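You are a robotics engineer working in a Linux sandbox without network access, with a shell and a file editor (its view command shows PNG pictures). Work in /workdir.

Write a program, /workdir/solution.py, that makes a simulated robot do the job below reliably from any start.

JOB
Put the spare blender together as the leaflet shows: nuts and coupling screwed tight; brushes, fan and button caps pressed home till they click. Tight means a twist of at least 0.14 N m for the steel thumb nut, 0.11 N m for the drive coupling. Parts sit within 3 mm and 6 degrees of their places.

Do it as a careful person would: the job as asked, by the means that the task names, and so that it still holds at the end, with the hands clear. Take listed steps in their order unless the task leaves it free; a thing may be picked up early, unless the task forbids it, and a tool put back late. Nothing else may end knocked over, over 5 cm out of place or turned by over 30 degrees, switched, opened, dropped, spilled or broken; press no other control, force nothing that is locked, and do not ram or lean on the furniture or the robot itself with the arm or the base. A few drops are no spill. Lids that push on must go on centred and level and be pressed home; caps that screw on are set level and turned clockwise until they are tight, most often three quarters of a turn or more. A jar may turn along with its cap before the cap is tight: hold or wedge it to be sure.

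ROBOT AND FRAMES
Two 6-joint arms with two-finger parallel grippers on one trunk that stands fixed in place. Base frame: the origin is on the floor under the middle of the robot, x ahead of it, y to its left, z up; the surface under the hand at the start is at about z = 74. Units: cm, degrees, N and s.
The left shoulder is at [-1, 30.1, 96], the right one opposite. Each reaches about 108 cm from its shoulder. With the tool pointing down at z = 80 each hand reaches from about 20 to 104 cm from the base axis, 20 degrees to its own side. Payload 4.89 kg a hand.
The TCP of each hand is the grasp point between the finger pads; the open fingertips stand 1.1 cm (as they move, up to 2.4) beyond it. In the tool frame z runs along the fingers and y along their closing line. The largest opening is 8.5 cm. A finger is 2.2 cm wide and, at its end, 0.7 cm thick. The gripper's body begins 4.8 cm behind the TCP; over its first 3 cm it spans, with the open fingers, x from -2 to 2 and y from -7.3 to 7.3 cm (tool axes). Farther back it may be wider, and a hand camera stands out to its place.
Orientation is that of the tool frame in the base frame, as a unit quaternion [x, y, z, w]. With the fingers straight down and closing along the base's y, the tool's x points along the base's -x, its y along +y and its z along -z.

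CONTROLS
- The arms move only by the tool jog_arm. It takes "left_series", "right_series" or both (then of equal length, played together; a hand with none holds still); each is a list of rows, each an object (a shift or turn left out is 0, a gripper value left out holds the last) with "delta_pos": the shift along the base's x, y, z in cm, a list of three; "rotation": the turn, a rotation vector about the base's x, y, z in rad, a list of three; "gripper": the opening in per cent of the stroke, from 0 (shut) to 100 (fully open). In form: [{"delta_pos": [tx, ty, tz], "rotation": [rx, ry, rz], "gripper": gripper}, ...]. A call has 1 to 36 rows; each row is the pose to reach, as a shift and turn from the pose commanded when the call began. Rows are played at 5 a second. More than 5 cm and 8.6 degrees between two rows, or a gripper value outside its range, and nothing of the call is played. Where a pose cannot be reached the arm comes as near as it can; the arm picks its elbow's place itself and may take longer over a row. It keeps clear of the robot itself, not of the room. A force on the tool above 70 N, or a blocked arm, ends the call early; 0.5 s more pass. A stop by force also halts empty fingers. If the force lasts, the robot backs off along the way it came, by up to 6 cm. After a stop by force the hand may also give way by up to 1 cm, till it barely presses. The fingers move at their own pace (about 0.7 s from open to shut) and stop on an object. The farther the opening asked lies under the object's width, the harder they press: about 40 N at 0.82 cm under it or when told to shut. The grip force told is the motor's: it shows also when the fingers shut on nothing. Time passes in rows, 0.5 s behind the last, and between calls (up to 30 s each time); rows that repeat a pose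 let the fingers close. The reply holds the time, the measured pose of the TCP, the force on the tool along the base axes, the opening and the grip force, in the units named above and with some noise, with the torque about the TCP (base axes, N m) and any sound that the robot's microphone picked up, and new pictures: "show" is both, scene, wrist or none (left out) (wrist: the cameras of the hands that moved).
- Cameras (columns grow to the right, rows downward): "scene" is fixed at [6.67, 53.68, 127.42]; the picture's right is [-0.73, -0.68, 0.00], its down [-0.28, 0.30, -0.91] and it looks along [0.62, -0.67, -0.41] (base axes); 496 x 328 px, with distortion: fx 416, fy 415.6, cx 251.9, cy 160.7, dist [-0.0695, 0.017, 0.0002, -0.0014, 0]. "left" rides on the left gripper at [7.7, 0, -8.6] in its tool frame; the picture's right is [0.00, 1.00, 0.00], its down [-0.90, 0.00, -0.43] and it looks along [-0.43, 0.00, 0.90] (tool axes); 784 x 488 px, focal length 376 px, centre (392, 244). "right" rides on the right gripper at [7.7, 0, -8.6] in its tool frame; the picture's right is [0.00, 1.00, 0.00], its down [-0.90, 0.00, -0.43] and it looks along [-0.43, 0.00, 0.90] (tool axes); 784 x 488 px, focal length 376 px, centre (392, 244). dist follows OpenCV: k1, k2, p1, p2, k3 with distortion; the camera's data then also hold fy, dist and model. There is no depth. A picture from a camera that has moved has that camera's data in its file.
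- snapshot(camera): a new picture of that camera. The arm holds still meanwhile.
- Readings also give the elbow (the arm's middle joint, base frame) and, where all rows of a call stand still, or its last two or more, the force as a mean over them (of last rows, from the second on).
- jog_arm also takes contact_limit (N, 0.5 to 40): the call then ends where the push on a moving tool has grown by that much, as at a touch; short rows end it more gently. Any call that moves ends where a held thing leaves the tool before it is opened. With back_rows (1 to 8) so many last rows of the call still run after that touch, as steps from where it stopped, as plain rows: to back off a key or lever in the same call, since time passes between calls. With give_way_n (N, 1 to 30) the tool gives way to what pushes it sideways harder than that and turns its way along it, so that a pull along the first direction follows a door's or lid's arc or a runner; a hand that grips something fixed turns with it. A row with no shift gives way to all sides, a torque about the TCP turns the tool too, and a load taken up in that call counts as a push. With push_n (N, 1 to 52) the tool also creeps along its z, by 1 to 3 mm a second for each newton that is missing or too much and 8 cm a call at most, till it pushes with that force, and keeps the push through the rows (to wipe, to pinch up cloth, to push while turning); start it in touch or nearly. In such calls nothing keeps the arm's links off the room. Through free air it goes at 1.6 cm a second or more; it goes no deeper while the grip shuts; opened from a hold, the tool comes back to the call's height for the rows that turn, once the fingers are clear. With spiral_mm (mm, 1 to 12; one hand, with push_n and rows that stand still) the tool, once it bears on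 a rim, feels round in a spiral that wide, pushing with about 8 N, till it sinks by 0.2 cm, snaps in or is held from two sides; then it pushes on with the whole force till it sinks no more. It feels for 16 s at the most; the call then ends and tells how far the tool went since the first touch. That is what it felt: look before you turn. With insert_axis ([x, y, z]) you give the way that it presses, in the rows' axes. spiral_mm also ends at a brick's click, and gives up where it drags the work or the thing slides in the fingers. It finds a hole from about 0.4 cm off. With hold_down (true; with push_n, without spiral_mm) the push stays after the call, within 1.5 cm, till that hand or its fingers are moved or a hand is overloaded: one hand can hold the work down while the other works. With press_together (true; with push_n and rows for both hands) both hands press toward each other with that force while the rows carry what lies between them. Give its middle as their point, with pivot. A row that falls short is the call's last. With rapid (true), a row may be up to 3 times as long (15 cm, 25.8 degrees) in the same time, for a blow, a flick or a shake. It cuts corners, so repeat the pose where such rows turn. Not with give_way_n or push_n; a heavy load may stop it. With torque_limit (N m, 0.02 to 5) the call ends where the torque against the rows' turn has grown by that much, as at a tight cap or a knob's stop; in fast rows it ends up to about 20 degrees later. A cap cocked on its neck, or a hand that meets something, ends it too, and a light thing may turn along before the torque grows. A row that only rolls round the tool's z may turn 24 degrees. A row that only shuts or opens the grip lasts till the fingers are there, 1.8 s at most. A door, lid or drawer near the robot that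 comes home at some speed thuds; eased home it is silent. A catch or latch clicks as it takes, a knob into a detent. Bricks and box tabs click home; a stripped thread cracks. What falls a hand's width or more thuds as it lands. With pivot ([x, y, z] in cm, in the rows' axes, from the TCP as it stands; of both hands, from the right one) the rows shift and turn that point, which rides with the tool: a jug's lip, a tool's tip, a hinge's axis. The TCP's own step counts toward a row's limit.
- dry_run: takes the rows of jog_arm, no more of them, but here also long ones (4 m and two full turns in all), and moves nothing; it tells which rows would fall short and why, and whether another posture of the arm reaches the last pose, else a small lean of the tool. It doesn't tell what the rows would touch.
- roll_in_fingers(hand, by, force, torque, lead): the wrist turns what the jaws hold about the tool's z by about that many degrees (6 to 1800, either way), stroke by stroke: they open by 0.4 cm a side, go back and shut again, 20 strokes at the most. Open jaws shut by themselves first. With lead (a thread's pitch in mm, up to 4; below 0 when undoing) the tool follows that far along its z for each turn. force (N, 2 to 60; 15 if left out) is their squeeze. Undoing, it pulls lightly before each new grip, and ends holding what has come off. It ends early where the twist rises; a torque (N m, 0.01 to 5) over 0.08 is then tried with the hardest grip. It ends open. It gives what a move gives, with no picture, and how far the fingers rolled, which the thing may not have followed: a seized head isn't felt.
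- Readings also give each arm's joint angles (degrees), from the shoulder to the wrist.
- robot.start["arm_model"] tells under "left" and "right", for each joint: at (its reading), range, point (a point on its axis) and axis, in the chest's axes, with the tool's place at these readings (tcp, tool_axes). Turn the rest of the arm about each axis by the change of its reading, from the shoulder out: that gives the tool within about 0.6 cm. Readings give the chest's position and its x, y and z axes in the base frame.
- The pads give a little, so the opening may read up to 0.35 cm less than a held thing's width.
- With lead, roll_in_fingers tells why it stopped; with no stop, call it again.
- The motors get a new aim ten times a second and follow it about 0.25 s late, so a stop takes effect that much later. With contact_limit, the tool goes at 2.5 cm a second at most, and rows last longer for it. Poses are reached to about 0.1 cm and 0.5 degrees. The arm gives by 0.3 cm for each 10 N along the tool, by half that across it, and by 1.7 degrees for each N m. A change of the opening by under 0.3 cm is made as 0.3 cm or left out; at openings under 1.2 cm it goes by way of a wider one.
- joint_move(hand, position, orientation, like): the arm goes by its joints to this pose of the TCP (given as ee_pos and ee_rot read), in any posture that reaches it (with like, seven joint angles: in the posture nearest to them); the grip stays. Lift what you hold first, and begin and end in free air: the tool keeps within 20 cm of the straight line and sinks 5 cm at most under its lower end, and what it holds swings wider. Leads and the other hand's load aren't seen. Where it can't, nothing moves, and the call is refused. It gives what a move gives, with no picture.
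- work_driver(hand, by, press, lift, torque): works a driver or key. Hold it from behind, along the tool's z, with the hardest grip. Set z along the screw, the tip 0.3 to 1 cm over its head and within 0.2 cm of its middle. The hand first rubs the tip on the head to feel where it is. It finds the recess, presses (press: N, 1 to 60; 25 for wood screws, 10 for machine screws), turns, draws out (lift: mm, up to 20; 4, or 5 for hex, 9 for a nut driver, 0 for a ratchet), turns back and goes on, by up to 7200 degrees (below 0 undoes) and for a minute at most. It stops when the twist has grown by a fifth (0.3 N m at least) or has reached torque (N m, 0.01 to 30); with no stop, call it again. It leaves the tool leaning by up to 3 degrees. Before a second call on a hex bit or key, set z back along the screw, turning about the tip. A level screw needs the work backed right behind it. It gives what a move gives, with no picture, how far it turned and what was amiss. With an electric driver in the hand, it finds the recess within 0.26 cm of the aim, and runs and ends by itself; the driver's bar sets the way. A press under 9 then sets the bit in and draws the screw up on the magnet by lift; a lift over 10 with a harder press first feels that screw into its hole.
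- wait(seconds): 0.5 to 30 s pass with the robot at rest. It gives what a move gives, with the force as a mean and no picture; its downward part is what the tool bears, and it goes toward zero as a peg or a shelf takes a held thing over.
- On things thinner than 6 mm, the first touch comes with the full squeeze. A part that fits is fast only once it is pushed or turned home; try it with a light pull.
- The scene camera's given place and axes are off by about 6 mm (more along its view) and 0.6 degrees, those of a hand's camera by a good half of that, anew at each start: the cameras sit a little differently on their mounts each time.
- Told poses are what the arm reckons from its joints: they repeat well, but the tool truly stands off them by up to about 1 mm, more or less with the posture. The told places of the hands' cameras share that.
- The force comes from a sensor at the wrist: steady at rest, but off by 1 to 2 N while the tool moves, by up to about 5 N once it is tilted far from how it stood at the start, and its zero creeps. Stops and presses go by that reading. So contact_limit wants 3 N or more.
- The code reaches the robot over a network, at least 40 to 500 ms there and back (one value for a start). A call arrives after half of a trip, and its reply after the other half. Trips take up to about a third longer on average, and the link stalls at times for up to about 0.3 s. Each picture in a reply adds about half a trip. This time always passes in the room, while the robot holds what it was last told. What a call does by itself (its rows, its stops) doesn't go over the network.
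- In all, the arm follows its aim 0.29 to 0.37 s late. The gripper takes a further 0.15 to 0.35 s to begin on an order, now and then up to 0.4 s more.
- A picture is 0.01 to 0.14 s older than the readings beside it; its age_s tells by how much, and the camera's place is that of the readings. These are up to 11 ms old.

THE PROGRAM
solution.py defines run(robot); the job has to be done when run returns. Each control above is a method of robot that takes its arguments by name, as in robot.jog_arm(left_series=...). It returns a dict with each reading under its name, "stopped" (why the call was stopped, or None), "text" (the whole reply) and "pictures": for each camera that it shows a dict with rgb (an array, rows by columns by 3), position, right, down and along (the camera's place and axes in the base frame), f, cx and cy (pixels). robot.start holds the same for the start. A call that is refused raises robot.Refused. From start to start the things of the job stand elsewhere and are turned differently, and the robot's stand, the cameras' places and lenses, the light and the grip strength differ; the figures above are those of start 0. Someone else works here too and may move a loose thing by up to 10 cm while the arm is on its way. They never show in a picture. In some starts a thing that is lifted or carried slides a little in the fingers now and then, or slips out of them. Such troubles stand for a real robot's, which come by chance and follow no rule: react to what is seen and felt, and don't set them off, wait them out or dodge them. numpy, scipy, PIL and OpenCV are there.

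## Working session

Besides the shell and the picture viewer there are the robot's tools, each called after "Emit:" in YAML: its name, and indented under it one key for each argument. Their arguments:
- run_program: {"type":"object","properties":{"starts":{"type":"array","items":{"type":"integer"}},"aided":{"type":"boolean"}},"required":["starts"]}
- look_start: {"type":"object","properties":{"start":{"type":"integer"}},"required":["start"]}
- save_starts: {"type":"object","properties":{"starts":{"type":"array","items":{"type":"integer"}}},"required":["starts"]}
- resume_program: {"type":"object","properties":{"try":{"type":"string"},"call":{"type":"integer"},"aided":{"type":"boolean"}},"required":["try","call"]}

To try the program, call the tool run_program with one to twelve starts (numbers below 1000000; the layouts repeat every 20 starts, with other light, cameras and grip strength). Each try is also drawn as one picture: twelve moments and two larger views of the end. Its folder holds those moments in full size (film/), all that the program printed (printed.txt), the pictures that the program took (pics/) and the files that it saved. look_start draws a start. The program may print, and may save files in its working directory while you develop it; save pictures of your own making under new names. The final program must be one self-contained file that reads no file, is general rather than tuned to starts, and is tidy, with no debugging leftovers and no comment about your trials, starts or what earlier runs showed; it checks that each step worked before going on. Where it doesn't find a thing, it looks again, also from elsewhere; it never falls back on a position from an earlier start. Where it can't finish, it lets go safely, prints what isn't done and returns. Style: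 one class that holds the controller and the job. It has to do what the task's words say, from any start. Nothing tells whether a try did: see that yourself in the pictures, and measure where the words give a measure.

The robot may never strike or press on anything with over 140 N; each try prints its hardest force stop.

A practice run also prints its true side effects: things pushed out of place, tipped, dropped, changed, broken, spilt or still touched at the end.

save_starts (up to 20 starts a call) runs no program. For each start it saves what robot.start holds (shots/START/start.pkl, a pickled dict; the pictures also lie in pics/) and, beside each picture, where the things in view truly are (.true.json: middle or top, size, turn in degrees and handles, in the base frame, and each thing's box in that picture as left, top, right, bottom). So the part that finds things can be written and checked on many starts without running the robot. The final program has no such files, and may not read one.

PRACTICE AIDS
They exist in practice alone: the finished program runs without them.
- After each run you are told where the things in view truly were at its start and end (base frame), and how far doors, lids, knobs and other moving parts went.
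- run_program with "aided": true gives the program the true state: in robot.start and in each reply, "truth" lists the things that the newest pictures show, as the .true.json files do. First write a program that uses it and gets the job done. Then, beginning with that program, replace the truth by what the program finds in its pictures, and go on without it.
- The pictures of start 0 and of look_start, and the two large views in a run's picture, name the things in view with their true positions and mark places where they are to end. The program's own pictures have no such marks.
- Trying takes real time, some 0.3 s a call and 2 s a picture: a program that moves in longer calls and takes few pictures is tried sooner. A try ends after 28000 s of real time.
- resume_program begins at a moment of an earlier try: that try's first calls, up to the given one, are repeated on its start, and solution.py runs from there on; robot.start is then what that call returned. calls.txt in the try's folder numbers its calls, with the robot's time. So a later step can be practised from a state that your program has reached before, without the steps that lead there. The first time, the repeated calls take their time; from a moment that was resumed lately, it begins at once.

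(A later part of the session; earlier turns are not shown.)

```bash
cd /workdir; cat dev/geo.py
```

```text
from functools import lru_cache
from itertools import product
from types import SimpleNamespace as Record

import cv2
import numpy as np
from numpy.linalg import inv as inverse, norm
from scipy.spatial import cKDTree
from scipy.spatial.transform import Rotation

TABLE = 74.0
PAIR = (-1, 1)
HANDS = ('right', 'left')
TOP, FOOT, SIDES = 1, 2, 4
ALL = TOP | FOOT | SIDES
MIX = np.array([[0.4, 0.9, 0.3], [0.45, -0.9, 0.5], [0.15, 0, -0.8]], np.float32)
UNMIX = inverse(MIX)

# Log brightness, red over green and green over blue, all against the table's wood; then their tolerances.
PAINTS = {
    'wood': (0.0, 0.0, 0.0, 0.7, 0.07, 0.09), 'orange': (-0.25, 0.44, 0.36, 0.5, 0.16, 0.22),
    'white': (0.45, -0.17, -0.26, 0.3, 0.08, 0.12), 'cream': (0.3, -0.14, -0.19, 0.45, 0.07, 0.1),
    'steel': (-0.05, -0.18, -0.32, 0.4, 0.08, 0.12), 'grey': (-0.6, -0.21, -0.36, 0.4, 0.08, 0.12),
    'black': (-1.1, -0.17, -0.32, 0.45, 0.1, 0.15), 'brass': (-0.4, 0.05, 0.65, 0.55, 0.12, 0.3),
    'lacquer': (-0.9, -0.8, 0.08, 0.6, 0.35, 0.25), 'navy': (-0.6, -0.4, -0.95, 0.6, 0.25, 0.35),
    'green': (-0.35, -0.72, 0.3, 0.5, 0.25, 0.22), 'blue': (-0.4, -0.8, -0.8, 0.5, 0.3, 0.25),
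    'yellow': (-0.05, -0.02, 0.85, 0.5, 0.12, 0.3), 'red': (-0.45, 0.85, -0.38, 0.5, 0.3, 0.22),
    'nylon': (-0.15, -0.18, -0.28, 0.55, 0.06, 0.08),
}


def frame(position=(0, 0, 0), turn=(0, 0, 0)):
    pose = np.eye(4)
    pose[:3, :3] = Rotation.from_rotvec(np.radians(turn)).as_matrix()
    pose[:3, 3] = position
    return pose


def spin(angle):
    return frame(turn=(0, 0, angle))


def pointing(position, yaw=0.0, lean=0.0):
    return frame(position, (0, 0, yaw)) @ frame(turn=(0, 180 + lean, 0))


def shifted(pose, shift):
    pose = pose.copy()
    pose[:3, 3] += shift
    return pose


def raised(pose, height):
    return shifted(pose, (0, 0, height))


def turned(pose, turn):
    return frame(pose[:3, 3], turn) @ shifted(pose, -pose[:3, 3])


def carry(pose, points):
    return np.asarray(points) @ pose[:3, :3].T + pose[:3, 3]


def turn_of(matrix):
    return np.degrees(Rotation.from_matrix(matrix[:3, :3]).as_rotvec())


def slab(x, y, half_x, half_y, corner, low, high, paint=None, edges=ALL, hole=False):
    return x, y, half_x, half_y, corner, low, high, edges, hole, list(PAINTS).index(paint) if paint else -1


def disc(x, y, radius, low, high, paint=None, edges=ALL):
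    return slab(x, y, radius, radius, radius, low, high, paint, edges)


def bore(x, y, radius, low, high, edges=TOP):
    return slab(x, y, radius, radius, radius, low, high, None, edges, True)


def distances(solids, points):
    points = points[..., None, :]
    gap_x = np.abs(points[..., 0] - solids[:, 0]) - solids[:, 2] + solids[:, 4]
    gap_y = np.abs(points[..., 1] - solids[:, 1]) - solids[:, 3] + solids[:, 4]
    flat = np.hypot(gap_x.clip(0), gap_y.clip(0)) + np.maximum(gap_x, gap_y).clip(None, 0) - solids[:, 4]
    tall = np.maximum(solids[:, 5] - points[..., 2], points[..., 2] - solids[:, 6]) - 0.1 * solids[:, 8]
    return np.hypot(flat.clip(0), tall.clip(0)) + np.maximum(flat, tall).clip(None, 0)


def distance(solids, points):
    each, holes = distances(solids, points), solids[:, 8] > 0
    nearest = each[..., ~holes].min(-1)
    return np.maximum(nearest, -each[..., holes].min(-1)) if holes.any() else nearest


def bounds(solids):
    middle = np.array([0, 0, (solids[:, 5].min() + solids[:, 6].max()) / 2])
    across = (norm(np.abs(solids[:, :2]) + solids[:, 2:4] - solids[:, 4:5], axis=1) + solids[:, 4]).max()
    return middle, across, np.hypot(across, np.ptp(solids[:, 5:7]) / 2)


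def cast(solids, pose, origins, ends, margin=0.0):
    """The way that each ray goes till it enters the solids; infinite where it misses them."""
    origins, ends = np.broadcast_arrays(carry(inverse(pose), origins), carry(inverse(pose), ends))
    lengths = norm(ends - origins, axis=1)
    ways = (ends - origins) / lengths[:, None]
    middle, _, size = bounds(solids)
    along = ((middle - origins) * ways).sum(1)
    live = np.flatnonzero((((middle - origins) ** 2).sum(1) - along ** 2 < size ** 2) & (along > -size))
    gone, limit = np.maximum(along - size, 0.07), np.minimum(along + size, lengths - margin)
    hits = np.full(len(origins), np.inf)
    while len(live):
        gap = distance(solids, origins[live] + ways[live] * gone[live, None])
        hits[live[gap < -0.02]] = gone[live[gap < -0.02]]
        gone[live] += np.maximum(gap, 0.05 + 0.02 * np.minimum(gone[live], 3))
        live = live[(gap >= -0.02) & (gone[live] < limit[live])]
    return hits


def rim(half_x, half_y, corner, step):
    pieces = []
    for quarter in range(4):
        a, b = (half_y, half_x) if quarter % 2 else (half_x, half_y)
        count = int(round(2 * (b - corner) / step))
        along = ((np.arange(count) + 0.5) / max(count, 1) * 2 - 1) * (b - corner)
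        line = np.array([a + 1j * along, np.full(count, 1j)])
        count = max(int(round(np.pi / 2 * corner / step)), 3 * (corner == a))
        arc = np.exp(0.5j * np.pi * (np.arange(count) + 0.5) / max(count, 1))
        bend = np.array([complex(a - corner, b - corner) + corner * arc, 1j * arc])
        pieces.append(np.hstack([line, bend]) * 1j ** quarter)
    return np.hstack(pieces)


def outline(solids, eye, step):
    """Points on the edges that may show from the eye, and the edges' directions."""
    rows = [np.zeros((0, 6))]
    for x, y, half_x, half_y, corner, low, high, edges, _, _ in solids[solids[:, 7] > 0]:
        at, way = rim(half_x, half_y, corner, step)
        for flag, z in ((TOP, high), (FOOT, low)):
            if int(edges) & flag:
                rows.append(np.c_[x + at.real, y + at.imag, np.full(len(at), z), way.real, way.imag, 0 * at.real])
        toward = complex(eye[0] - x, eye[1] - y)
        if int(edges) & SIDES and corner == half_x == half_y and abs(toward) > corner:
            sides = [corner * np.exp(1j * (np.angle(toward) + j * np.arccos(corner / abs(toward)))) for j in PAIR]
        elif int(edges) & SIDES and corner == 0:
            sides = [complex(i * half_x, j * half_y) for i, j in product(PAIR, PAIR)]
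        else:
            sides = []
        for side in sides:
            heights = np.arange(low + step / 2, high, step)
            rows.append(np.outer(heights, (0, 0, 1, 0, 0, 0)) + (x + side.real, y + side.imag, 0, 0, 0, 1))
    rows = np.vstack(rows)
    return rows[:, :3], rows[:, 3:]


def patches(solids, pose, eye, count=16):
    """Points of the painted surfaces that face the eye, and the numbers of their paints."""
    middle, _, size = bounds(solids)
    middle = carry(pose, middle)
    across = np.linalg.svd((middle - eye)[None])[2][1:]
    line = np.linspace(-size, size, count)
    ends = 2 * (middle + np.array(list(product(line, line))) @ across) - eye
    hits = cast(solids, pose, eye[None], ends)
    ways = (ends - eye)[np.isfinite(hits)]
    points = eye + ways * (hits[np.isfinite(hits)] / norm(ways, axis=1))[:, None]
    filled = solids[solids[:, 8] == 0]
    paints = filled[distances(filled, carry(inverse(pose), points)).argmin(1), 9].astype(int)
    return points[paints >= 0], paints[paints >= 0]


STUDS = [(2.2 + 2.7 * i, 2.7 * j) for i in PAIR for j in PAIR]
RODS = [(-2.6, 5.5 * j) for j in PAIR]
BUTTONS = {'green': (-5.87, 4.8), 'blue': (-5.87, 1.6), 'yellow': (-5.87, -1.6), 'red': (-5.87, -4.8)}
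SHAPES = {name: np.array(solids, float) for name, solids in {
    'plate': [slab(0, 0, 8.3, 7, 1.45, 0, 1.53, 'grey', TOP), disc(-5.7, -4.5, 1.07, 1.53, 2.75, 'black'),
              bore(-5.7, -4.5, 0.85, 1.63, 2.75, 0), slab(-5.5, 1.6, 0.67, 3.47, 0.1, 1.53, 2.96, 'black')]
             + [disc(x, y, 0.25, 1.53, 4.15, None, 0) for x, y in STUDS]
             + [disc(x, y, 0.26, 1.53, 11.1, None, SIDES) for x, y in RODS]
             + [disc(x, y, 0.3, 11.1, 12.88, None, SIDES) for x, y in RODS]
             + [disc(x, y, 0.19, 12.8, 13.0, None, TOP) for x, y in RODS],
    'block': [slab(0, 0, 1.4, 4.18, 0.3, 0, 1.93, 'grey', TOP)] + [bore(0, 2.4 * j, 0.33, 0.2, 1.93) for j in PAIR],
    'holder': [slab(0, 0, 2.0, 3.98, 0.4, 0, 1.3, 'grey', TOP), slab(0, 0, 0.145, 3.07, 0, 0.2, 1.3, None, TOP, True)],
    'mount': [disc(0, 0, 0.79, 0, 1.38, 'orange'), bore(0, 0, 0.32, 0, 1.38, TOP | FOOT)],
    'motor': [slab(0, 0, 3.48, 4.19, 0.55, 0, 0.4, 'grey', TOP), disc(0, 0, 2.2, 0.4, 5.1, 'steel', TOP),
              disc(0, 0, 2.56, 1.4, 4.1), disc(0, 0, 1.89, 5.1, 5.5, 'steel', TOP),
              disc(0, 0, 0.39, 5.5, 10.25, None, TOP | SIDES)]
             + [bore(2.7 * i, 2.7 * j, 0.36, 0, 0.4) for i in PAIR for j in PAIR]
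             + [disc(0, 3.35 * j, 0.75, 0.4, 3.78, 'black') for j in PAIR]
             + [bore(0, 3.35 * j, 0.33, 2, 3.78) for j in PAIR],
    'brush': [disc(0, 0, 0.31, 0.1, 1.5, 'black', FOOT | SIDES), disc(0, 0, 0.68, 1.5, 2.88, 'brass')],
    'fan': [disc(0, 0, 2.7, 0, 0.15, 'nylon', TOP), disc(0, 0, 2.4, 0.15, 1.2, 'nylon', 0),
            disc(0, 0, 0.8, 0, 1.35, 'nylon', TOP), bore(0, 0, 0.41, 0, 1.35)],
    'capacitor': [disc(0, 0, 0.79, 0, 3.0, 'navy', FOOT | SIDES), disc(0, 0, 0.77, 3.0, 3.17, 'steel', TOP)],
    'board': [slab(0, 0, 0.1, 3, 0, 0, 5.5, 'lacquer'), slab(-0.6, 1.58, 0.5, 0.8, 0, 2.0, 3.2, 'black'),
              slab(-0.2, -1.22, 0.1, 0.87, 0, 2.2, 2.9, 'black', 0)],
    'housing': [slab(0, 0, 8.3, 7, 1.45, 0, 9.2, 'cream'), slab(0, 0, 7.92, 6.62, 1.07, 0, 9.2, None, TOP | FOOT, True)],
    'deck': [slab(0, 0, 8.3, 7, 1.45, 0, 0.55, 'grey', TOP), disc(2.2, 0, 4.4, 0.55, 2.15, 'grey', TOP),
             bore(2.2, 0, 4.0, 0.65, 2.15), bore(2.2, 0, 0.55, 0, 0.55)]
            + [bore(x, y, 0.34, 0, 0.55) for x, y in RODS]
            + [disc(x, y, 0.87, 0.45, 0.6, None, TOP) for x, y in BUTTONS.values()]
            + [disc(x, y, 0.28, 0.55, 1.3, None, 0) for x, y in BUTTONS.values()],
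    'nut': [disc(0, 0, 0.57, 0, 0.6, 'steel', FOOT | SIDES), disc(0, 0, 1.03, 0.6, 1.98, 'steel'),
            bore(0, 0, 0.3, 0, 1.98, TOP | FOOT)],
    'seal': [disc(0, 0, 1.3, 0, 0.88, 'white'), bore(0, 0, 0.42, 0, 0.88, TOP | FOOT)],
    'coupling': [disc(0, 0, 1.49, 0, 1.37, 'black'), disc(0, 0, 0.05, 1.37, 2.0, None, 0), bore(0, 0, 0.42, 0, 0.9, FOOT)],
    **{colour: [disc(0, 0, 1.02, 0, 1.18, colour), bore(0, 0, 0.33, 0, 0.7, FOOT)] for colour in BUTTONS},
    'shaft': [disc(0, 0, 0.25, -0.1, 0, None, TOP), disc(0, 0, 0.41, -1.0, -0.3, None, TOP)],
    'rod': [disc(0, 0, 0.18, -0.1, 0, None, TOP), disc(0, 0, 0.33, -1.3, -0.15, None, TOP | SIDES)],
}.items()}


def reach_of_tips(width):
    return 2.43 - 0.0235 * (width - 1) ** 2


def finger_solids(width):
    tip, swing = reach_of_tips(width), np.arccos((width / 2 - 0.57) / 5.75) - 1.0
    knuckle = np.array([3.06 + 3.17 * np.cos(swing), 3.17 * np.sin(swing) - 8.35])
    link = np.linspace((width / 2 + 2.55, tip - 5.1), knuckle, 4)
    solids = []
    for j in PAIR:
        solids += [slab(0, j * (width / 2 + 0.37), 1.12, 0.37, 0, tip - 3.9, tip + 0.03),
                   slab(0, j * (width / 2 + 1.0), 0.85, 0.35, 0, tip - 3.9, tip - 0.6),
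                   slab(0, j * (width / 2 + 1.7), 1.6, 1.65, 0, tip - 6.0, tip - 3.8),
                   slab(0, j * (width / 4 + 1.2), 2.0, 0.9 + width / 4 * 0.5, 0, -8.0, tip - 4.0)]
        for (near, low), (far, high) in zip(link, link[1:]):
            solids.append(slab(0, j * (max(near, far) - 0.6), 1.6, 1.4, 0, high - 0.8, low))
    return np.array(solids, float)


def hand_solids(width):
    return np.vstack([finger_solids(width), slab(0, 0, 2, 4.5, 0, -8, -4.8), slab(0, 0, 3.1, 4.3, 1, -10, -7.8),
                      disc(0, 0, 4, -20, -10), slab(-4.3, 0, 1.3, 1.8, 0, -12, -8.2), slab(6.6, 0, 3.5, 1.6, 0, -12, -8.1)])


@lru_cache(None)
def skin(kind):
    points = []
    for x, y, half_x, half_y, corner, low, high, *_ in SHAPES[kind]:
        at = rim(half_x, half_y, corner, 0.3 + 0.025 * half_x)[0] + complex(x, y)
        points += [np.c_[at.real, at.imag, np.full(len(at), z)] for z in np.linspace(high, low, int(high - low) + 2)]
    return np.vstack(points)


def corners(solids):
    signs = np.array(list(product(PAIR, PAIR, PAIR)))
    middles, halves = np.c_[solids[:, :2], solids[:, 5:7].mean(1)], np.c_[solids[:, 2:4], np.ptp(solids[:, 5:7], axis=1) / 2]
    return middles[:, None] + halves[:, None] * signs


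def posture(hand, pose):
    """The arm's posture for a pose of its tool, with balls that cover its links; None if out of reach."""
    mirror = np.array([1, 1 if hand == 'right' else -1, 1.0])
    base, up = np.array([6, -42, 96.0]), np.array([0, 0, 1.0])
    tool_x, tool_z = pose[:3, 0] * mirror, pose[:3, 2] * mirror
    wrist = pose[:3, 3] * mirror - base - 24.2 * tool_z
    if norm(wrist[:2]) < 25:
        return None
    swing = np.arctan2(wrist[1], wrist[0]) - np.arcsin(13.4 / norm(wrist[:2]))
    out, side = np.array([np.cos(swing), np.sin(swing), 0]), np.array([-np.sin(swing), np.cos(swing), 0])
    pitch = np.arctan2(-tool_z @ out, -tool_z[2])
    link = out * np.cos(pitch) - up * np.sin(pitch)
    end = wrist - 10 * link - 12.7 * side
    bend = ((end @ out) ** 2 + end[2] ** 2 - 42.5 ** 2 - 39.2 ** 2) / (2 * 42.5 * 39.2)
    if abs(bend) >= 1:
        return None
    bend = np.arccos(bend)
    lift = np.arctan2(end @ out, end[2]) - np.arctan2(39.2 * np.sin(bend), 42.5 + 39.2 * np.cos(bend))
    roll = np.arctan2(-tool_x @ np.cross(tool_z, link), -tool_x @ link)
    elbow = 42.5 * (out * np.sin(lift) + up * np.cos(lift)) + 0.7 * side
    balls = [(elbow + side, 6.0), ((elbow + 2 * end) / 3, 4.2), (end - 1.8 * side, 4.3), (end + 6 * side, 4.3),
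             (wrist - 11.8 * link, 4.3), (wrist - 5 * link, 4.3), (wrist - 1.8 * tool_z, 4.3), (wrist + 5 * tool_z, 4.0)]
    return Record(bend=np.degrees(bend), roll=np.degrees(roll), skew=np.degrees(np.arcsin(tool_z @ side)),
                  balls=np.array([[*((centre + base) * mirror), radius] for centre, radius in balls]))


def sample(image, pixels):
    flat = pixels.reshape(-1, 2).astype(np.float32)
    flat = np.vstack([flat, np.zeros((-len(flat) % 1024 or 1024, 2), np.float32)]).reshape(-1, 1024, 2)
    values = cv2.remap(image, flat, None, cv2.INTER_LINEAR)
    return values.reshape(-1, *image.shape[2:])[:pixels.size // 2].reshape(*pixels.shape[:-1], *image.shape[2:])


def edge_field(mixed):
    """Per pixel the doubled angle of the gradient, as a vector that nears length 1 on a clear edge."""
    dx, dy = (cv2.Sobel(mixed, cv2.CV_32F, *order) / 8 for order in ((1, 0), (0, 1)))
    xx, xy, yy = (cv2.transform(a * b, np.ones((1, 3), np.float32)) for a, b in ((dx, dx), (dx, dy), (dy, dy)))
    return np.dstack([xx - yy, 2 * xy]) / (xx + yy + (0.03 * (mixed[..., 0] + 25)) ** 2)[..., None]


def shade_of(mixed):
    """Log brightness, red over green and green over blue."""
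    return np.log((mixed @ UNMIX).clip(0) + 8) @ np.array([[1 / 3, 1, 0], [1 / 3, -1, 1], [1 / 3, 0, -1]], np.float32)


def likeness(shades, paints):
    table = np.array(list(PAINTS.values()), np.float32)[paints]
    return np.exp(-0.5 * (((shades - table[..., :3]) / table[..., 3:]) ** 2).sum(-1))


def stance(kind, tilt):
    """The pose of a thing that rests at the origin, tipped over by a multiple of 90 degrees."""
    if kind == 'board' and not tilt:
        return frame((0, 0, 0.2), (0, -3.5, 0))
    pose = frame(turn=(0, tilt, 0)) @ frame(-bounds(SHAPES[kind])[0])
    return raised(pose, -carry(pose, corners(SHAPES[kind]))[..., 2].min())


def pinch(point, yaw, lean, width):
    """The tool pose that brings the lowest corners of pads, this far apart, down to the point."""
    aside = np.clip(lean / 45, -1, 1) * 1.1
    pose = pointing(point, yaw, lean) @ frame((aside, 0, -reach_of_tips(width)))
    return raised(pose, (1.1 - abs(aside)) * np.sin(np.radians(abs(lean))))


def between(start, goal, step, detour=0):
    """Tool poses on the way from one to the other, with lean and yaw changing evenly."""
    def split(pose):
        axis = np.cross((0, 0, -1), pose[:3, 2])
        lean = axis / (norm(axis) + 1e-9) * np.degrees(np.arctan2(norm(axis), -pose[2, 2]))
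        level = frame(turn=-lean) @ pose
        return np.r_[pose[:3, 3], lean, np.degrees(np.arctan2(-level[1, 0], -level[0, 0]))]
    a, b = split(start), split(goal)
    b[6] = a[6] + (b[6] - a[6] + 180) % 360 - 180 + 360 * detour
    count = int(max(norm(b[:3] - a[:3]) / step, (norm(b[3:6] - a[3:6]) + abs(b[6] - a[6])) / 8)) + 1
    return [frame(c[:3], c[3:6]) @ pointing((0, 0, 0), c[6]) for c in np.linspace(a, b, count + 1)[1:]]


def route(hand, start, goal, step=4.0):
    """The way between two tool poses on which the wrist stays within half a turn of its middle."""
    for detour in (0, 1, -1):
        path = between(start, goal, step, detour)
        rolls = [arm.roll for arm in (posture(hand, pose) for pose in [start] + path) if arm]
        if np.abs(np.diff(rolls)).max(initial=0) < 90:
            return path
    return between(start, goal, step)
```

```bash
cd /workdir; cat dev/see.py
```

```text
def part(count=1, period=0, width=0.0, low=0.0, holds=((0, 0, None),), squeeze=1.0, tilts=(0,), offsets=(0,)):
    """Number, the turn after which it looks the same (0: any), and where and how hard the fingers take it."""
    return Record(count=count, period=period, width=width, low=low, holds=holds, squeeze=squeeze, tilts=tilts, offsets=offsets)


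KINDS = {
    'deck': part(1, 360, 0.55, 0.8, [(2.2 + 4.15 * np.cos(np.radians(a)), 4.15 * np.sin(np.radians(a)), a + 90)
                                     for a in range(105, 256, 15)]),
    'plate': part(1, 360),
    'housing': part(1, 180, 0.38, 6.7, [(8.11 * j, y, 90) for j in PAIR for y in (-3, 0, 3)]
                    + [(x, 6.81 * j, 0) for j in PAIR for x in (-4, -2, 0, 2, 4)]),
    'motor': part(1, 180, 5.1, 3.9, [(0, 0, yaw) for yaw in range(30, 151, 15)]),
    'block': part(1, 180),
    'board': part(1, 360, 0.2, 3.6, [(0, 0, 90)], tilts=(0, 90, 270)),
    'holder': part(1, 180),
    'fan': part(width=5.4, low=0.15),
    'coupling': part(width=2.98, low=0.25, tilts=(0, 90, 180)),
    'seal': part(width=2.6, low=0.15, squeeze=0.8),
    **{colour: part(width=2.04, low=0.25, tilts=(0, 90, 180)) for colour in BUTTONS},
    'mount': part(4, width=1.58, low=0.4, squeeze=0.5, tilts=(0, 90)),
    'nut': part(2, width=2.08, low=0.6, tilts=(0, 90, 180)),
    'capacitor': part(width=1.58, low=1.7, squeeze=0.6, tilts=(0, 90, 180)),
    'brush': part(2, width=1.36, low=2.0, tilts=(90, 180), offsets=(0, -0.45, 0.45)),
}


def step(kind, host, at, entry, short=0.0, tight=False, click=False, twist=0.0, guide=None):
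    """A part's seat on its host, its way from the first touch to there, how it is made fast and what it goes onto."""
    return Record(kind=kind, host=host, seat=frame(at), entry=entry, short=short, tight=tight or click, click=click, twist=twist, guide=guide)


STEPS = [
    *(step('mount', 'plate', (x, y, 1.53), 2.62, short=0.8) for x, y in STUDS),
    step('motor', 'plate', (2.2, 0, 2.98), 1.2),
    *(step('brush', 'motor', (0, 3.35 * j, 2.26), 1.4, click=True) for j in PAIR),
    step('fan', 'motor', (0, 0, 5.5), 4.85, click=True, guide='shaft'),
    step('capacitor', 'plate', (-5.7, -4.5, 1.6), 1.15),
    step('board', 'plate', (-5.5, 1.6, 1.7), 1.25),
    step('housing', 'plate', (0, 0, 1.6), 11.6),
    step('deck', 'plate', (0, 0, 10.73), 2.6),
    *(step('nut', 'deck', (x, y, 0.65), 1.42, twist=0.14, guide='rod') for x, y in RODS),
    step('seal', 'deck', (2.2, 0, 0.58), 2.04, tight=True, guide='shaft'),
    step('coupling', 'deck', (2.2, 0, 1.48), 1.14, twist=0.11, guide='shaft'),
    *(step(colour, 'deck', (x, y, 0.75), 0.6, click=True) for colour, (x, y) in BUTTONS.items()),
]
BULKY = ('motor', 'housing', 'deck')
STANDS = {'brush': 'block', 'board': 'holder'}
HANDOVER = frame((62, 0, 101), (0, 0, -45)) @ frame(turn=(12, 0, 0))
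LEANS = (0, -15, 15, -30, 30, -45, 45)
AREA = (18, -75), (112, 40)
CELL = 0.25
LEVELS = np.array([0.2, 0.7, 1.3, 2.0, 3.2, 5.3, 9.2])


@lru_cache(None)
def template(kind, tilt):
    """Edge points with their directions, and surface points with their paints, as seen from above."""
    solids, pose = SHAPES[kind], stance(kind, tilt)
    eye, size = np.array([0.01, 0.0, 500.0]), bounds(solids)[1]
    points, ways = outline(solids, carry(inverse(pose), eye), 0.2 + 0.07 * size)
    points, ways = carry(pose, points), ways @ pose[:3, :3].T
    keep = (np.abs(ways[:, 2]) < 0.7) & np.isinf(cast(solids, pose, points, eye[None]))
    spots, paints = patches(solids, pose, eye, 40)
    some = np.random.default_rng(0).permutation(len(spots))[:40]
    return points[keep], np.arctan2(ways[keep, 1], ways[keep, 0]), spots[some], paints[some]


class Job:
    def __init__(self, robot):
        self.robot = robot
        self.state = dict(robot.start)
        self.mount_error = {hand: np.eye(4) for hand in HANDS}
        self.wood = {}
        self.things = []
        self.decoys = []
        self.plate = None
        self.load = None
        self.clicked = False
        self.scans = 0
        self.wall = self.front = self.leaflet = self.middle = self.border = self.vacant = None

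    # ---- pictures ----

    def view_of(self, picture, hand, tool, width):
        told = frame(picture['position'])
        told[:3, :3] = Rotation.from_matrix(np.c_[picture['right'], picture['down'], picture['along']]).as_matrix()
        mixed = cv2.GaussianBlur(picture['rgb'].astype(np.float32), (0, 0), 0.7) @ MIX
        view = Record(hand=hand, told=told, focal=picture['f'], centre=np.array([picture['cx'], picture['cy']]) - 0.5,
                      mixed=mixed, edges=edge_field(mixed), clear=np.full(mixed.shape[:2], 255, np.uint8), held=[])
        for pixels in self.project(view, carry(tool, corners(finger_solids(width)))):
            cv2.fillConvexPoly(view.clear, cv2.convexHull(pixels.clip(-5000, 5000).astype(np.int32)), 0)
        view.clear = cv2.erode(view.clear, np.ones((9, 9), np.uint8), borderValue=0)
        return view

    def camera(self, view):
        return view.told @ self.mount_error[view.hand]

    def project(self, view, points):
        local = carry(inverse(self.camera(view)), points)
        return local[..., :2] / np.maximum(local[..., 2:], 1e-3) * view.focal + view.centre

    def unhidden(self, view, points, bodies):
        seen = sample(view.clear, self.project(view, points)) > 127
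        for solids, pose in [*bodies, *view.held]:
            seen[seen] = np.isinf(cast(solids, pose, points[seen], self.camera(view)[None, :3, 3], 2))
        return seen

    def contour(self, view, bodies, screens=(), spacing=4.0):
        eye = self.camera(view)[:3, 3]
        points, ways = [], []
        for solids, pose in bodies:
            at, way = outline(solids, carry(inverse(pose), eye), spacing * norm(eye - pose[:3, 3]) / view.focal)
            points.append(carry(pose, at))
            ways.append(way @ pose[:3, :3].T)
        points, ways = np.vstack(points), np.vstack(ways)
        keep = norm(np.cross(points - eye, ways), axis=1) > 0.3 * norm(points - eye, axis=1)
        keep[keep] = self.unhidden(view, points[keep], [*bodies, *screens])
        return points[keep], ways[keep]

    def normals(self, view, points, ways):
        pixels = self.project(view, points)
        along = self.project(view, points + 0.01 * ways) - pixels
        return pixels, along[..., ::-1] * (-1, 1) / (norm(along, axis=-1, keepdims=True) + 1e-12)

    def edge_match(self, view, points, ways, field):
        pixels, normal = self.normals(view, points, ways)
        field = sample(field, pixels)
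        return field[..., 0] * (normal[..., 0] ** 2 - normal[..., 1] ** 2) + field[..., 1] * 2 * normal.prod(-1)

    def mark_match(self, views, kind, pose, screens):
        """How well the rims of a thing's holes or the board's black block show; a third where they are turned away."""
        rims = SHAPES[kind].copy()
        rims[:, 7] *= (0, 1, 0) if kind == 'board' else rims[:, 8]
        matches = np.hstack([self.edge_match(view, *self.contour(view, [(rims, pose)], screens), view.edges) for view in views])
        return (matches.sum() + 2) / (len(matches) + 6)

    def paint_match(self, views, solids, pose, screens=()):
        found = []
        for view in views:
            points, paints = patches(solids, pose, self.camera(view)[:3, 3])
            seen = self.unhidden(view, points, screens)
            shades = shade_of(sample(view.mixed, self.project(view, points[seen]))) - self.wood[view.hand]
            found.append(likeness(shades, paints[seen]))
        found = np.hstack(found)
        return found.sum() / (len(found) + 1)

    def overlap(self, views, kind, pose, screens):
        """How well the shape of a thing covers what is not bare table around it."""
        middle, _, size = bounds(SHAPES[kind])
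        line = np.linspace(-size - 0.8, size + 0.8, 26)
        grid = np.array([cell for cell in product(line, line) if norm(cell) < size + 0.8])
        common = either = 0
        for view in views:
            eye = self.camera(view)[:3, 3]
            points = carry(pose, middle) + grid @ np.linalg.svd((carry(pose, middle) - eye)[None])[2][1:]
            points = points[self.unhidden(view, points, ())]
            for solids, place in screens:
                if norm(place[:2, 3] - pose[:2, 3]) < 25:
                    points = points[np.isinf(cast(solids, place, eye[None], 2 * points - eye))]
            shades = shade_of(sample(view.mixed, self.project(view, points))) - self.wood[view.hand]
            foreign = np.clip(norm(shades[:, 1:] / (0.07, 0.09), axis=1) - 1.5, 0, 1)
            inside = np.isfinite(cast(SHAPES[kind], pose, eye[None], 2 * points - eye))
            common, either = common + (foreign * inside).sum(), either + np.maximum(foreign, inside).sum()
        return (common + 7) / (either + 10)

    @staticmethod
    def nearest_edges(view, pixels, normal, span):
        steps = np.arange(-span - 1.5, span + 1.6, 0.5)
        line = pixels[:, None] + normal[:, None] * steps[:, None]
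        across = normal[:, None, ::-1] * (-1, 1)
        profile = sum(sample(view.mixed, line + k * across) for k in (-1, 0, 1)) / 3
        slope = norm(profile[:, 2:] - profile[:, :-2], axis=2)
        strength = slope[:, 1:-1] / (profile[:, 2:-2, 0] + 25)
        peaks = (slope[:, 1:-1] >= slope[:, :-2]) & (slope[:, 1:-1] > slope[:, 2:])
        merit = np.sqrt(strength) * peaks * np.exp(-(steps[2:-2] / span) ** 2)
        index, best = np.arange(len(pixels)), merit.argmax(1)
        before, here, after = (slope[index, best + k] for k in range(3))
        offset = steps[2 + best] + 0.25 * np.clip((before - after) / np.minimum(before - 2 * here + after, -1e-6), -1, 1)
        return offset, np.clip((strength[index, best] - 0.015) / 0.08, 0, 1) * peaks[index, best]

    def fit(self, views, bodies, pose, doubt, screens=(), spans=(5, 3, 2, 1.5), axes=np.eye(3), calibrate=False):
        """Lays the edges of bodies, given relative to the pose, on those of the views.

        The doubt tells how far the pose may be off along and about the axes."""
        stiffness = 1 / np.r_[doubt, [0.4] * 6 if calibrate else []] ** 2
        total = np.zeros(len(stiffness))
        for number, span in enumerate(spans):
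            if number in (0, 2):
                placed = [(solids, pose @ offset) for solids, offset in bodies]
                contours = [self.contour(view, placed, screens) for view in views]
                contours = [(carry(inverse(pose), points), ways @ pose[:3, :3]) for points, ways in contours]
            rows, offsets, weights = [], [], []
            for view, (points, ways) in zip(views, contours):
                points, camera = carry(pose, points), self.camera(view)
                pixels, normal = self.normals(view, points, ways @ pose[:3, :3].T)
                offset, weight = self.nearest_edges(view, pixels, normal, span)
                local = carry(inverse(camera), points)
                pull = np.c_[normal, -(normal * local[:, :2]).sum(1) / local[:, 2]] * view.focal / local[:, 2:]
                world = pull @ camera[:3, :3].T
                row = [world @ axes, np.radians(np.cross(points - pose[:3, 3], world)) @ axes]
                rows.append(np.hstack(row + [-pull, -np.radians(np.cross(local, pull))] * calibrate))
                offsets.append(offset)
                weights.append(weight / max(1.0, np.sqrt(len(weight) / 20)))
            rows, offsets, weights = np.vstack(rows), np.hstack(offsets), np.hstack(weights)
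            step = np.zeros(len(total))
            for scale in np.geomspace(span, max(0.5, span / 5), 6):
                robust = 2 * weights / (1 + ((rows @ step - offsets) / scale) ** 2)
                information = rows.T * robust @ rows + np.diag(stiffness)
                step = np.linalg.solve(information, rows.T @ (robust * offsets) - stiffness * total)
            total += step
            pose = shifted(turned(pose, axes @ step[3:6]), axes @ step[:3])
            if calibrate:
                self.mount_error[views[0].hand] = self.mount_error[views[0].hand] @ frame(step[6:9], step[9:])
        matches = np.hstack([self.edge_match(view, carry(pose, points), ways @ pose[:3, :3].T, view.edges)
                             for view, (points, ways) in zip(views, contours)])
        return Record(pose=pose, match=matches.sum() / (len(matches) + 3), count=len(matches), change=total,
                      spread=np.sqrt(np.diag(inverse(information))))

    def sweep(self, view, bodies, pose, radius, yaws=(0,), screens=()):
        """The pose on a level grid around the given one whose edges match best."""
        step = max(2.0 * norm(self.camera(view)[:3, 3] - pose[:3, 3]) / view.focal, radius / 12)
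        line = np.arange(-int(radius / step), int(radius / step) + 1) * step
        shifts = np.array(list(product(line, line, [0])))
        field = cv2.GaussianBlur(view.edges, (0, 0), 1.5)
        best = -9, pose
        for yaw in yaws:
            trial = turned(pose, (0, 0, yaw))
            points, ways = self.contour(view, [(solids, trial @ offset) for solids, offset in bodies], screens, 6)
            scores = self.edge_match(view, points + shifts[:, None], ways, field).sum(1) / (len(points) + 3)
            if scores.max() > best[0]:
                best = scores.max(), shifted(trial, shifts[scores.argmax()])
        return best[1]

    def chart(self, views, low, high, floor=TABLE):
        """Top views of the area between two corners, one for each level over the floor: mean edges and shades."""
        shape = tuple(np.ceil((np.array(high) - low) / CELL).astype(int))
        x, y = np.array(low, float)[:, None, None] + CELL * np.indices(shape)
        chart = Record(low=np.array(low, float), shape=shape, x=x, y=y, floor=floor, edges=[], shades=[], maps={},
                       bare=np.zeros(shape))
        for level in LEVELS:
            total = np.zeros((*shape, 6), np.float32)
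            plane = np.array([[0, CELL / 2, low[0] - CELL / 4], [CELL / 2, 0, low[1] - CELL / 4], [0, 0, floor + level], [0, 0, 1]])
            for view in views:
                lens = np.array([[view.focal, 0, view.centre[0]], [0, view.focal, view.centre[1]], [0, 0, 1]])
                mixed, clear = (cv2.warpPerspective(image, lens @ inverse(self.camera(view))[:3] @ plane, (2 * shape[1], 2 * shape[0]),
                                                    flags=cv2.INTER_LINEAR | cv2.WARP_INVERSE_MAP)
                                for image in (view.mixed, view.clear))
                edges, mixed, clear = (cv2.resize(image, shape[::-1], interpolation=cv2.INTER_AREA)
                                       for image in (edge_field(mixed), mixed, clear))
                shade, eye = shade_of(mixed) - self.wood[view.hand], self.camera(view)[:2, 3]
                weight = (clear > 252) / (1 + ((x - eye[0]) ** 2 + (y - eye[1]) ** 2) / 20 ** 2) ** 2
                total += np.dstack([edges, shade, np.ones(shape, np.float32)]) * weight[..., None].astype(np.float32)
                if level == LEVELS[0]:
                    chart.bare = np.maximum(chart.bare, likeness(shade, 0) * (clear > 252))
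            total /= total[..., 5:] + 1e-3
            chart.edges.append(cv2.GaussianBlur(total[..., :2], (0, 0), 0.6))
            chart.shades.append(total[..., 2:5])
        return chart

    @staticmethod
    def evidence(chart, level, feature):
        """A chart's map of edges in one of eight directions, or of a paint (features from 8 on), with a border."""
        if (level, feature) not in chart.maps:
            angle = 2 * np.pi * feature / 8
            found = (likeness(chart.shades[level], feature - 8) if feature >= 8
                     else chart.edges[level] @ np.array([np.cos(angle), -np.sin(angle)], np.float32))
            chart.maps[level, feature] = np.pad(found, 48)
        return chart.maps[level, feature]

    def spot(self, chart, kind, tilt, count, allowed=True):
        """The likeliest poses of a thing on a chart, each with its score."""
        points, angles, spots, paints = template(kind, tilt)
        period = 360 if tilt % 180 else KINDS[kind].period
        yaws = np.arange(0, period, min(15, 45 / bounds(SHAPES[kind])[1] + 0.4)) if period else [0]
        places = np.vstack([points, spots])
        levels = np.abs(places[:, 2:] - LEVELS).argmin(1)
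        rows, columns = chart.shape
        best, turns = np.zeros(chart.shape, np.float32), np.zeros(chart.shape)
        for yaw in yaws:
            cells = np.round(carry(spin(yaw), places)[:, :2] / CELL).astype(int) + 48
            features = np.r_[np.round((angles + np.radians(yaw)) * 8 / np.pi).astype(int) % 8, paints + 8]
            sums = np.zeros((2, rows, columns), np.float32)
            for (row, column), level, feature in zip(cells, levels, features):
                sums[int(feature >= 8)] += self.evidence(chart, level, feature)[row:row + rows, column:column + columns]
            score = np.sqrt(sums[0].clip(0) * sums[1] / (len(points) * len(spots))) * allowed
            turns[score > best] = yaw
            np.maximum(best, score, best)
        found = []
        for _ in range(count):
            cell = np.unravel_index(best.argmax(), best.shape)
            found.append((best[cell], frame((chart.x[cell], chart.y[cell], chart.floor), (0, 0, turns[cell])) @ stance(kind, tilt)))
            best[np.hypot(chart.x - chart.x[cell], chart.y - chart.y[cell]) < 1.2 * bounds(SHAPES[kind])[1] + 0.7] = 0
        return found
```

```bash
cd /workdir; cat dev/find.py; cat dev/devtail.py; cat dev/x6.py; cat dev/x1.py; cat dev/x7.py
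```

```text
    # ---- finding things ----

    def bodies(self, without=None):
        return [(SHAPES[thing.kind], thing.pose) for thing in self.things if thing is not without and not thing.lost]

    def add(self, kind, pose):
        self.things.append(Record(kind=kind, pose=pose, lost=False, sure=False, fallen=False, seat=False, barred=[]))
        return self.things[-1]

    def examine(self, views, kind, pose, radius, screens=(), depth=0.03):
        """Fits a thing that rests near the pose to the views, of which the first counts most."""
        solids = SHAPES[kind]
        lying = abs(pose[2, 2]) < 0.9
        turn = min(8, 40 / bounds(solids)[1]) if lying or KINDS[kind].period else 0.01
        tilt = 3 if kind == 'board' else 0.1
        middle = frame(carry(pose, bounds(solids)[0]))
        body = [(solids, inverse(middle) @ pose)]
        if radius:
            middle = self.sweep(views[0], body, middle, radius, (0, -turn / 2, turn / 2) if turn > 1 else (0,), screens)
        if lying and kind == 'board':
            middle, depth = self.fit(views, body, middle, (1, 1, 1, 15, 15, 10), screens, (14, 12, 10, 8, 6)).pose, 0.3
        found = self.fit(views, body, middle, (0.5, 0.5, depth, tilt, tilt, turn), screens)
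        found.pose = found.pose @ body[0][1]
        found.paint = self.paint_match(views, solids, found.pose, screens)
        return found

    def best_views(self, views, kind, pose, screens, count=2):
        shown = [len(self.contour(view, [(SHAPES[kind], pose)], screens)[0]) * (1.0 if view.hand == 'right' else 0.7)
                 for view in views]
        order = np.argsort(shown)[::-1]
        return [views[i] for i in order if views[i].hand == views[order[0]].hand][:count]

    @staticmethod
    def other_stances(kind, pose):
        """The other ways in which a thing may stand or lie at the same place."""
        middle, tilts = bounds(SHAPES[kind])[0], KINDS[kind].tilts
        if kind == 'board':
            turns = list(product((0, 180), range(0, 360, 90 if abs(pose[2, 2]) < 0.9 else 180)))[1:]
            return [pose @ frame(middle, (0, 0, face)) @ frame(turn=(turn, 0, 0)) @ frame(-middle) for face, turn in turns]
        foot = (*carry(pose, middle)[:2], carry(pose, skin(kind))[:, 2].min())
        return [frame(foot, (0, 0, yaw)) @ stance(kind, tilt)
                for tilt in tilts if len(tilts) > 1 for yaw in range(0, 360, 20 if tilt == 90 else 360)]

    def recognise(self, views, kind, seen, screens, bias=1.0):
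        """The likeliest of a fit and those in which the thing stands or lies otherwise at the same place."""
        options = [seen] + [self.examine(views, kind, pose, 1.2, screens, 0.1) for pose in self.other_stances(kind, seen.pose)]
        for option in options:
            sunk = max(0, TABLE - 0.25 - carry(option.pose, skin(kind))[:, 2].min())
            option.score = (np.cbrt(option.match * option.paint * self.overlap(views, kind, option.pose, screens))
                            * (0.8 + 0.6 * self.mark_match(views, kind, option.pose, screens)) / (1 + sunk))
        self.log('stances', kind, [(round(float(o.score), 2), round(float(o.match), 2), round(float(o.paint), 2), int(round(o.pose[2, 2])), int(np.degrees(np.arctan2(o.pose[1, 2], o.pose[0, 2])))) for o in [seen] + sorted(options[1:], key=lambda o: -o.score)[:5]])
        return max(options, key=lambda option: option.score * (bias if option.pose[:3, 2] @ seen.pose[:3, 2] > 0.9 else 1))

    def room_on(self, chart, without=None):
        """How far each cell of the chart lies from the known things that stand on its floor."""
        free, cells = np.ones(chart.shape, np.uint8), np.dstack([chart.x, chart.y, np.full(chart.shape, chart.floor + 0.3)])
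        for solids, pose in self.bodies(without):
            near = norm(cells[..., :2] - pose[:2, 3], axis=2) < 2 * bounds(solids)[2]
            free[near] &= distance(solids[solids[:, 8] == 0], carry(inverse(pose), cells[near])) > 0.1
        return cv2.distanceTransform(free, cv2.DIST_L2, 3) * CELL

    def seek(self, views, chart, kind, tilts, count, allowed, host=None):
        """Things of a kind that the views show at allowed cells of the chart beside known things, the surest first."""
        if kind != 'board':
            allowed = allowed & (self.room_on(chart, host) > 0.6 * SHAPES[kind][:, 2:4].max(0).min())
        found, screens = [], self.bodies()
        for tilt in tilts:
            for score, pose in self.spot(chart, kind, tilt, count + 2, allowed):
                if score > 0.12:
                    seen = self.examine(self.best_views(views, kind, pose, screens), kind, pose, 0.7, screens)
                    seen.score = np.sqrt(score * np.sqrt(max(seen.match, 0) * seen.paint))
                    found.append(seen)
        return sorted(found, key=lambda seen: -seen.score)

    def gauge_wood(self, views):
        for hand in {view.hand for view in views}:
            shades = shade_of(np.vstack([view.mixed[::4, ::4][view.clear[::4, ::4] > 0] for view in views if view.hand == hand]))
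            self.wood[hand] = np.median(shades[(shades[:, 1] > 0.08) & (shades[:, 2] > 0.2)], axis=0)

    @staticmethod
    def table_on(chart):
        """The chart's bare wood, and the table that it outlines."""
        bare = cv2.morphologyEx((chart.bare > 0.3).astype(np.uint8), cv2.MORPH_OPEN, np.ones((5, 5), np.uint8))
        largest = max(cv2.findContours(bare, cv2.RETR_EXTERNAL, cv2.CHAIN_APPROX_SIMPLE)[0], key=cv2.contourArea)
        table = cv2.fillConvexPoly(np.zeros_like(bare), cv2.convexHull(largest), 1) > 0
        return (bare > 0) & table, table

    def find_bounds(self, chart, bare):
        """Where the table ends in front, at the wall on the right, and at the foot of the leaflet behind the plate."""
        row, column = np.round((self.plate.pose[:2, 3] - chart.low) / CELL).astype(int)
        reach = int(14 / CELL)
        across = bare[row - reach:row + reach].mean(0) > 0.15
        along = bare[:, column - reach:column + reach].mean(1) > 0.15
        self.wall = chart.low[1] + CELL * across.argmax() - 0.5
        self.front = chart.low[0] + CELL * along.argmax()
        self.leaflet = chart.low[0] + CELL * (row + reach + np.r_[along[row + reach:], False].argmin())
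        self.middle = self.plate.pose[1, 3]
        self.border = 2 * self.middle - self.wall + 1.5

    def on_table(self, chart):
        """The cells of a chart that belong to this job's part of the table."""
        x, y = chart.x, chart.y
        return ((x < self.leaflet) | (np.abs(y - self.middle) > 22)) & (x > self.front) & (y > self.wall) & (y < self.border)

    def may_lie(self, chart, host):
        """The cells of a chart where a thing can have come to rest: on the host, or on table that was bare."""
        if host:
            cells = np.dstack([chart.x, chart.y, np.full(chart.shape, chart.floor - 0.2)])
            return distance(SHAPES[host.kind][:1], carry(inverse(host.pose), cells)) < 0
        return self.on_table(chart) & (sample(self.vacant, np.dstack([chart.y - AREA[0][1], chart.x - AREA[0][0]]) / CELL) > 0)

    def find_plate(self, views, chart):
        """Finds the plate, after the deck that looks much like it; tells whether both are there."""
        bare, table = self.table_on(chart)
        self.things = []
        for kind in ('deck', 'plate'):
            found = self.seek(views, chart, kind, [0], 1, table)
            if not found or found[0].score < 0.38:
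                return False
            self.plate = self.add(kind, found[0].pose)
        self.find_bounds(chart, bare)
        return True

    def find_holder(self, views, board):
        """Finds the holder under a standing board."""
        below = frame((*board[:2, 3], TABLE), (0, 0, turn_of(board)[2]))
        self.things = [thing for thing in self.things if thing.kind != 'holder']
        self.add('holder', self.examine(self.best_views(views, 'holder', below, ()), 'holder', below, 0.7).pose)

    def find_parts(self, views, chart):
        allowed = self.table_on(chart)[1] & self.on_table(chart)
        for kind in (kind for kind in KINDS if kind not in ('deck', 'plate', 'holder')):
            found = self.seek(views, chart, kind, [90 if kind == 'brush' else 0], KINDS[kind].count, allowed)
            self.note(kind, found)
            for number in range(KINDS[kind].count):
                if number >= len(found) or found[number].score < 0.2:
                    self.add(kind, self.plate.pose).lost = True
                elif self.add(kind, found[number].pose).kind == 'board':
                    self.find_holder(views, found[number].pose)
        self.vacant = cv2.dilate(((chart.bare > 0.2) | (self.room_on(chart) < 2)).astype(np.uint8), np.ones((3, 3), np.uint8))
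        self.vacant = cv2.morphologyEx(self.vacant, cv2.MORPH_OPEN, np.ones((11, 11), np.uint8))

    def note(self, kind, found):
        pass


import pickle, time, os, traceback
np.set_printoptions(precision=2, suppress=True, linewidth=250)
LOG=open('log.txt','w',buffering=1)
def say(*a): print(*a,file=LOG)
class Dev(Job):
    scans=0; n=0; k=0; truth=None
    def call(s,name,**a):
        r=super().call(name,**a); s.n+=1
        if r.get('truth'): s.truth=r['truth']
        extra=[l for l in r['text'].split('\n') if l and not l.startswith(('time:','left_','right_','chest','taken','stops so far','left joints','right joints','truth'))]
        if extra or r['stopped']: say('   #%d'%s.n,name,' | '.join(extra)[:330].replace('the force on the tool changed by as much as was asked; the commanded pose now lies on the row\'s line, as far along as the tool got','touch').replace('; the commanded pose is now the measured one','').replace(' (right hand)',''))
        return r
    def log(s,*a):
        say(*[('%.2f'%x if isinstance(x,(float,np.floating)) else x) for x in a], *(['#%d t %.0f'%(s.n,s.state['time'])] if a[0] in ('!!!!','plan','SLID') else []))
        if a[0] in ('placed','search') and s.truth:
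            word={'board':'circuit','mount':'rubber mount'}.get(a[1],a[1])
            say('   TRUTH',[(t['centre'],t.get('tilt',0),t['yaw']) for t in s.truth if word in t['name'] and 'stand' not in t['name']])
    def note(s,kind,found): say('  ',kind,[('%.2f'%f.score,tuple(f.pose[:2,3].round(1).tolist())) for f in found[:KINDS[kind].count+1]])
    def show(s,name,view,bodies,zoom=2):
        im=cv2.resize((view.mixed@UNMIX)[:,:,::-1].clip(0,255).astype('u1'),None,fx=zoom,fy=zoom,interpolation=cv2.INTER_CUBIC)
        if bodies:
            p,w=s.contour(view,bodies)
            for u in np.round((s.project(view,p)+.5)*zoom-.5).astype(int): cv2.circle(im,(int(u[0]),int(u[1])),1,(0,255,0),-1)
        cv2.imwrite('%03d_%s.jpg'%(s.n,name),im,[1,80])
    def look(s,hand):
        v=super().look(hand)
        pickle.dump(dict(hand=hand,tool=s.tool(hand),width=s.width(hand),told=v.told,held=v.held,truth=s.truth),open('v_%03d.pkl'%s.n,'wb'))
        return v
    def F(s,h='right'): return np.array(s.state[h+'_wrist_force'])
    def rep(s,h,tag,ref=None):
        p=s.tool(h)[:3,3]-(0 if ref is None else ref[:3,3])
        say('  ',tag,'#%d'%s.n,'p',p,'F',s.F(h),'T',s.state[h+'_torque'],'w',s.width(h),'g',s.state[h+'_grip_force'])
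    def keep(s,**more):
        d={k:v for k,v in s.__dict__.items() if k not in('robot','state')}; d.update(more)
        pickle.dump(d,open('ck_%d.pkl'%s.n,'wb')); say('== checkpoint',s.n,'t',s.state['time'],'cpu %.0f'%time.process_time())
    def complete(s,step):
        s.k=[x is step for x in STEPS].index(True); s.keep(); say('#### step',s.k,step.kind); return super().complete(step)
    def search(s,thing):
        s.keep(); return super().search(thing)
    def back(s,path):
        import glob
        s.__dict__.update(pickle.load(open(glob.glob('/workdir/runs/'+path)[0],'rb')))
        for t in s.things: t.fallen=getattr(t,'fallen',False); t.barred=getattr(t,'barred',[])
def upto(j,n):
    try:
        while j.k<n:
            j.complete(STEPS[j.k]); j.k+=1
        j.park('right'); print('done')
    except Exception as e:
        say(traceback.format_exc()); print('FAILED at',j.k,repr(e))
def run(robot):
    j=Dev(robot); j.survey(); j.keep()
    S=int(os.getcwd().split('start')[-1]); rng=np.random.default_rng(S)
    for kind in ['board','red','board','coupling','blue','board']:
        kind=str(kind); st=STEPS[9] if kind=='board' else step(kind,'plate',(2.2,0,6),1); say('#### step 0',kind); j.keep()
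        try:
            plan=j.fetch(st); t=plan.thing
            start=j.tool('right'); j.travel('right',raised(start,rng.choice([0,3,7])))
            start=j.tool('right'); way=j.plate.pose[:3,3]-start[:3,3]; way[2]=0; way*=min(6,max(norm(way)-17,1))/norm(way); way=way if kind!='board' else carry(spin(rng.uniform(-70,70)),way)
            path,_=j.overpass('right',[start,shifted(start,way)],plan.width+1)
            j.follow('right',between(start,path[0],2)+path[:1]*2)
            j.jog('right',[0*way,0*way,way*.33,way*.66,way],opening=plan.width+1)
            j.grip('right',max(plan.width-1,0))
            say('NOTE dropped',kind,'from',(j.tool('right')@j.load.hold)[:3,3])
            for attempt in range(5):
                try:
                    j.recover(); plan=j.fetch(st); break
                except RuntimeError as e: j.log('!!!!',e)
            else: raise RuntimeError('gave up')
            say('NOTE OK',kind,'same' if plan.thing is t else 'other',plan.thing.pose[:3,3]); j.look('right')
            word={'mount':'rubber mount','board':'circuit'}.get(kind,kind)
            say('NOTE TRUTH held',[(x['centre'],x.get('tilt',0)) for x in j.truth if word in x['name']],'est',carry(j.tool('right')@j.load.hold,bounds(SHAPES[kind])[0]))
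            j.recover()
        except Exception as e:
            say('NOTE FAIL',kind,repr(e)); say(traceback.format_exc()); j.keep()
            j.things=[x for x in j.things if not x.lost]
            try: j.recover()
            except Exception: j.load=None
    j.withdraw()
def run(robot):
    j=Dev(robot)
    try: j.run()
    except Exception as e: say(traceback.format_exc()); print('CRASH',repr(e))
def run(robot):
    S=int(os.getcwd().split('start')[-1].split('_')[0]) if 'start' in os.getcwd() else 0
    j=Dev(robot); j.back(CK); upto(j,UPTO)
CK='023_start40/ck_380.pkl'; UPTO=10
```

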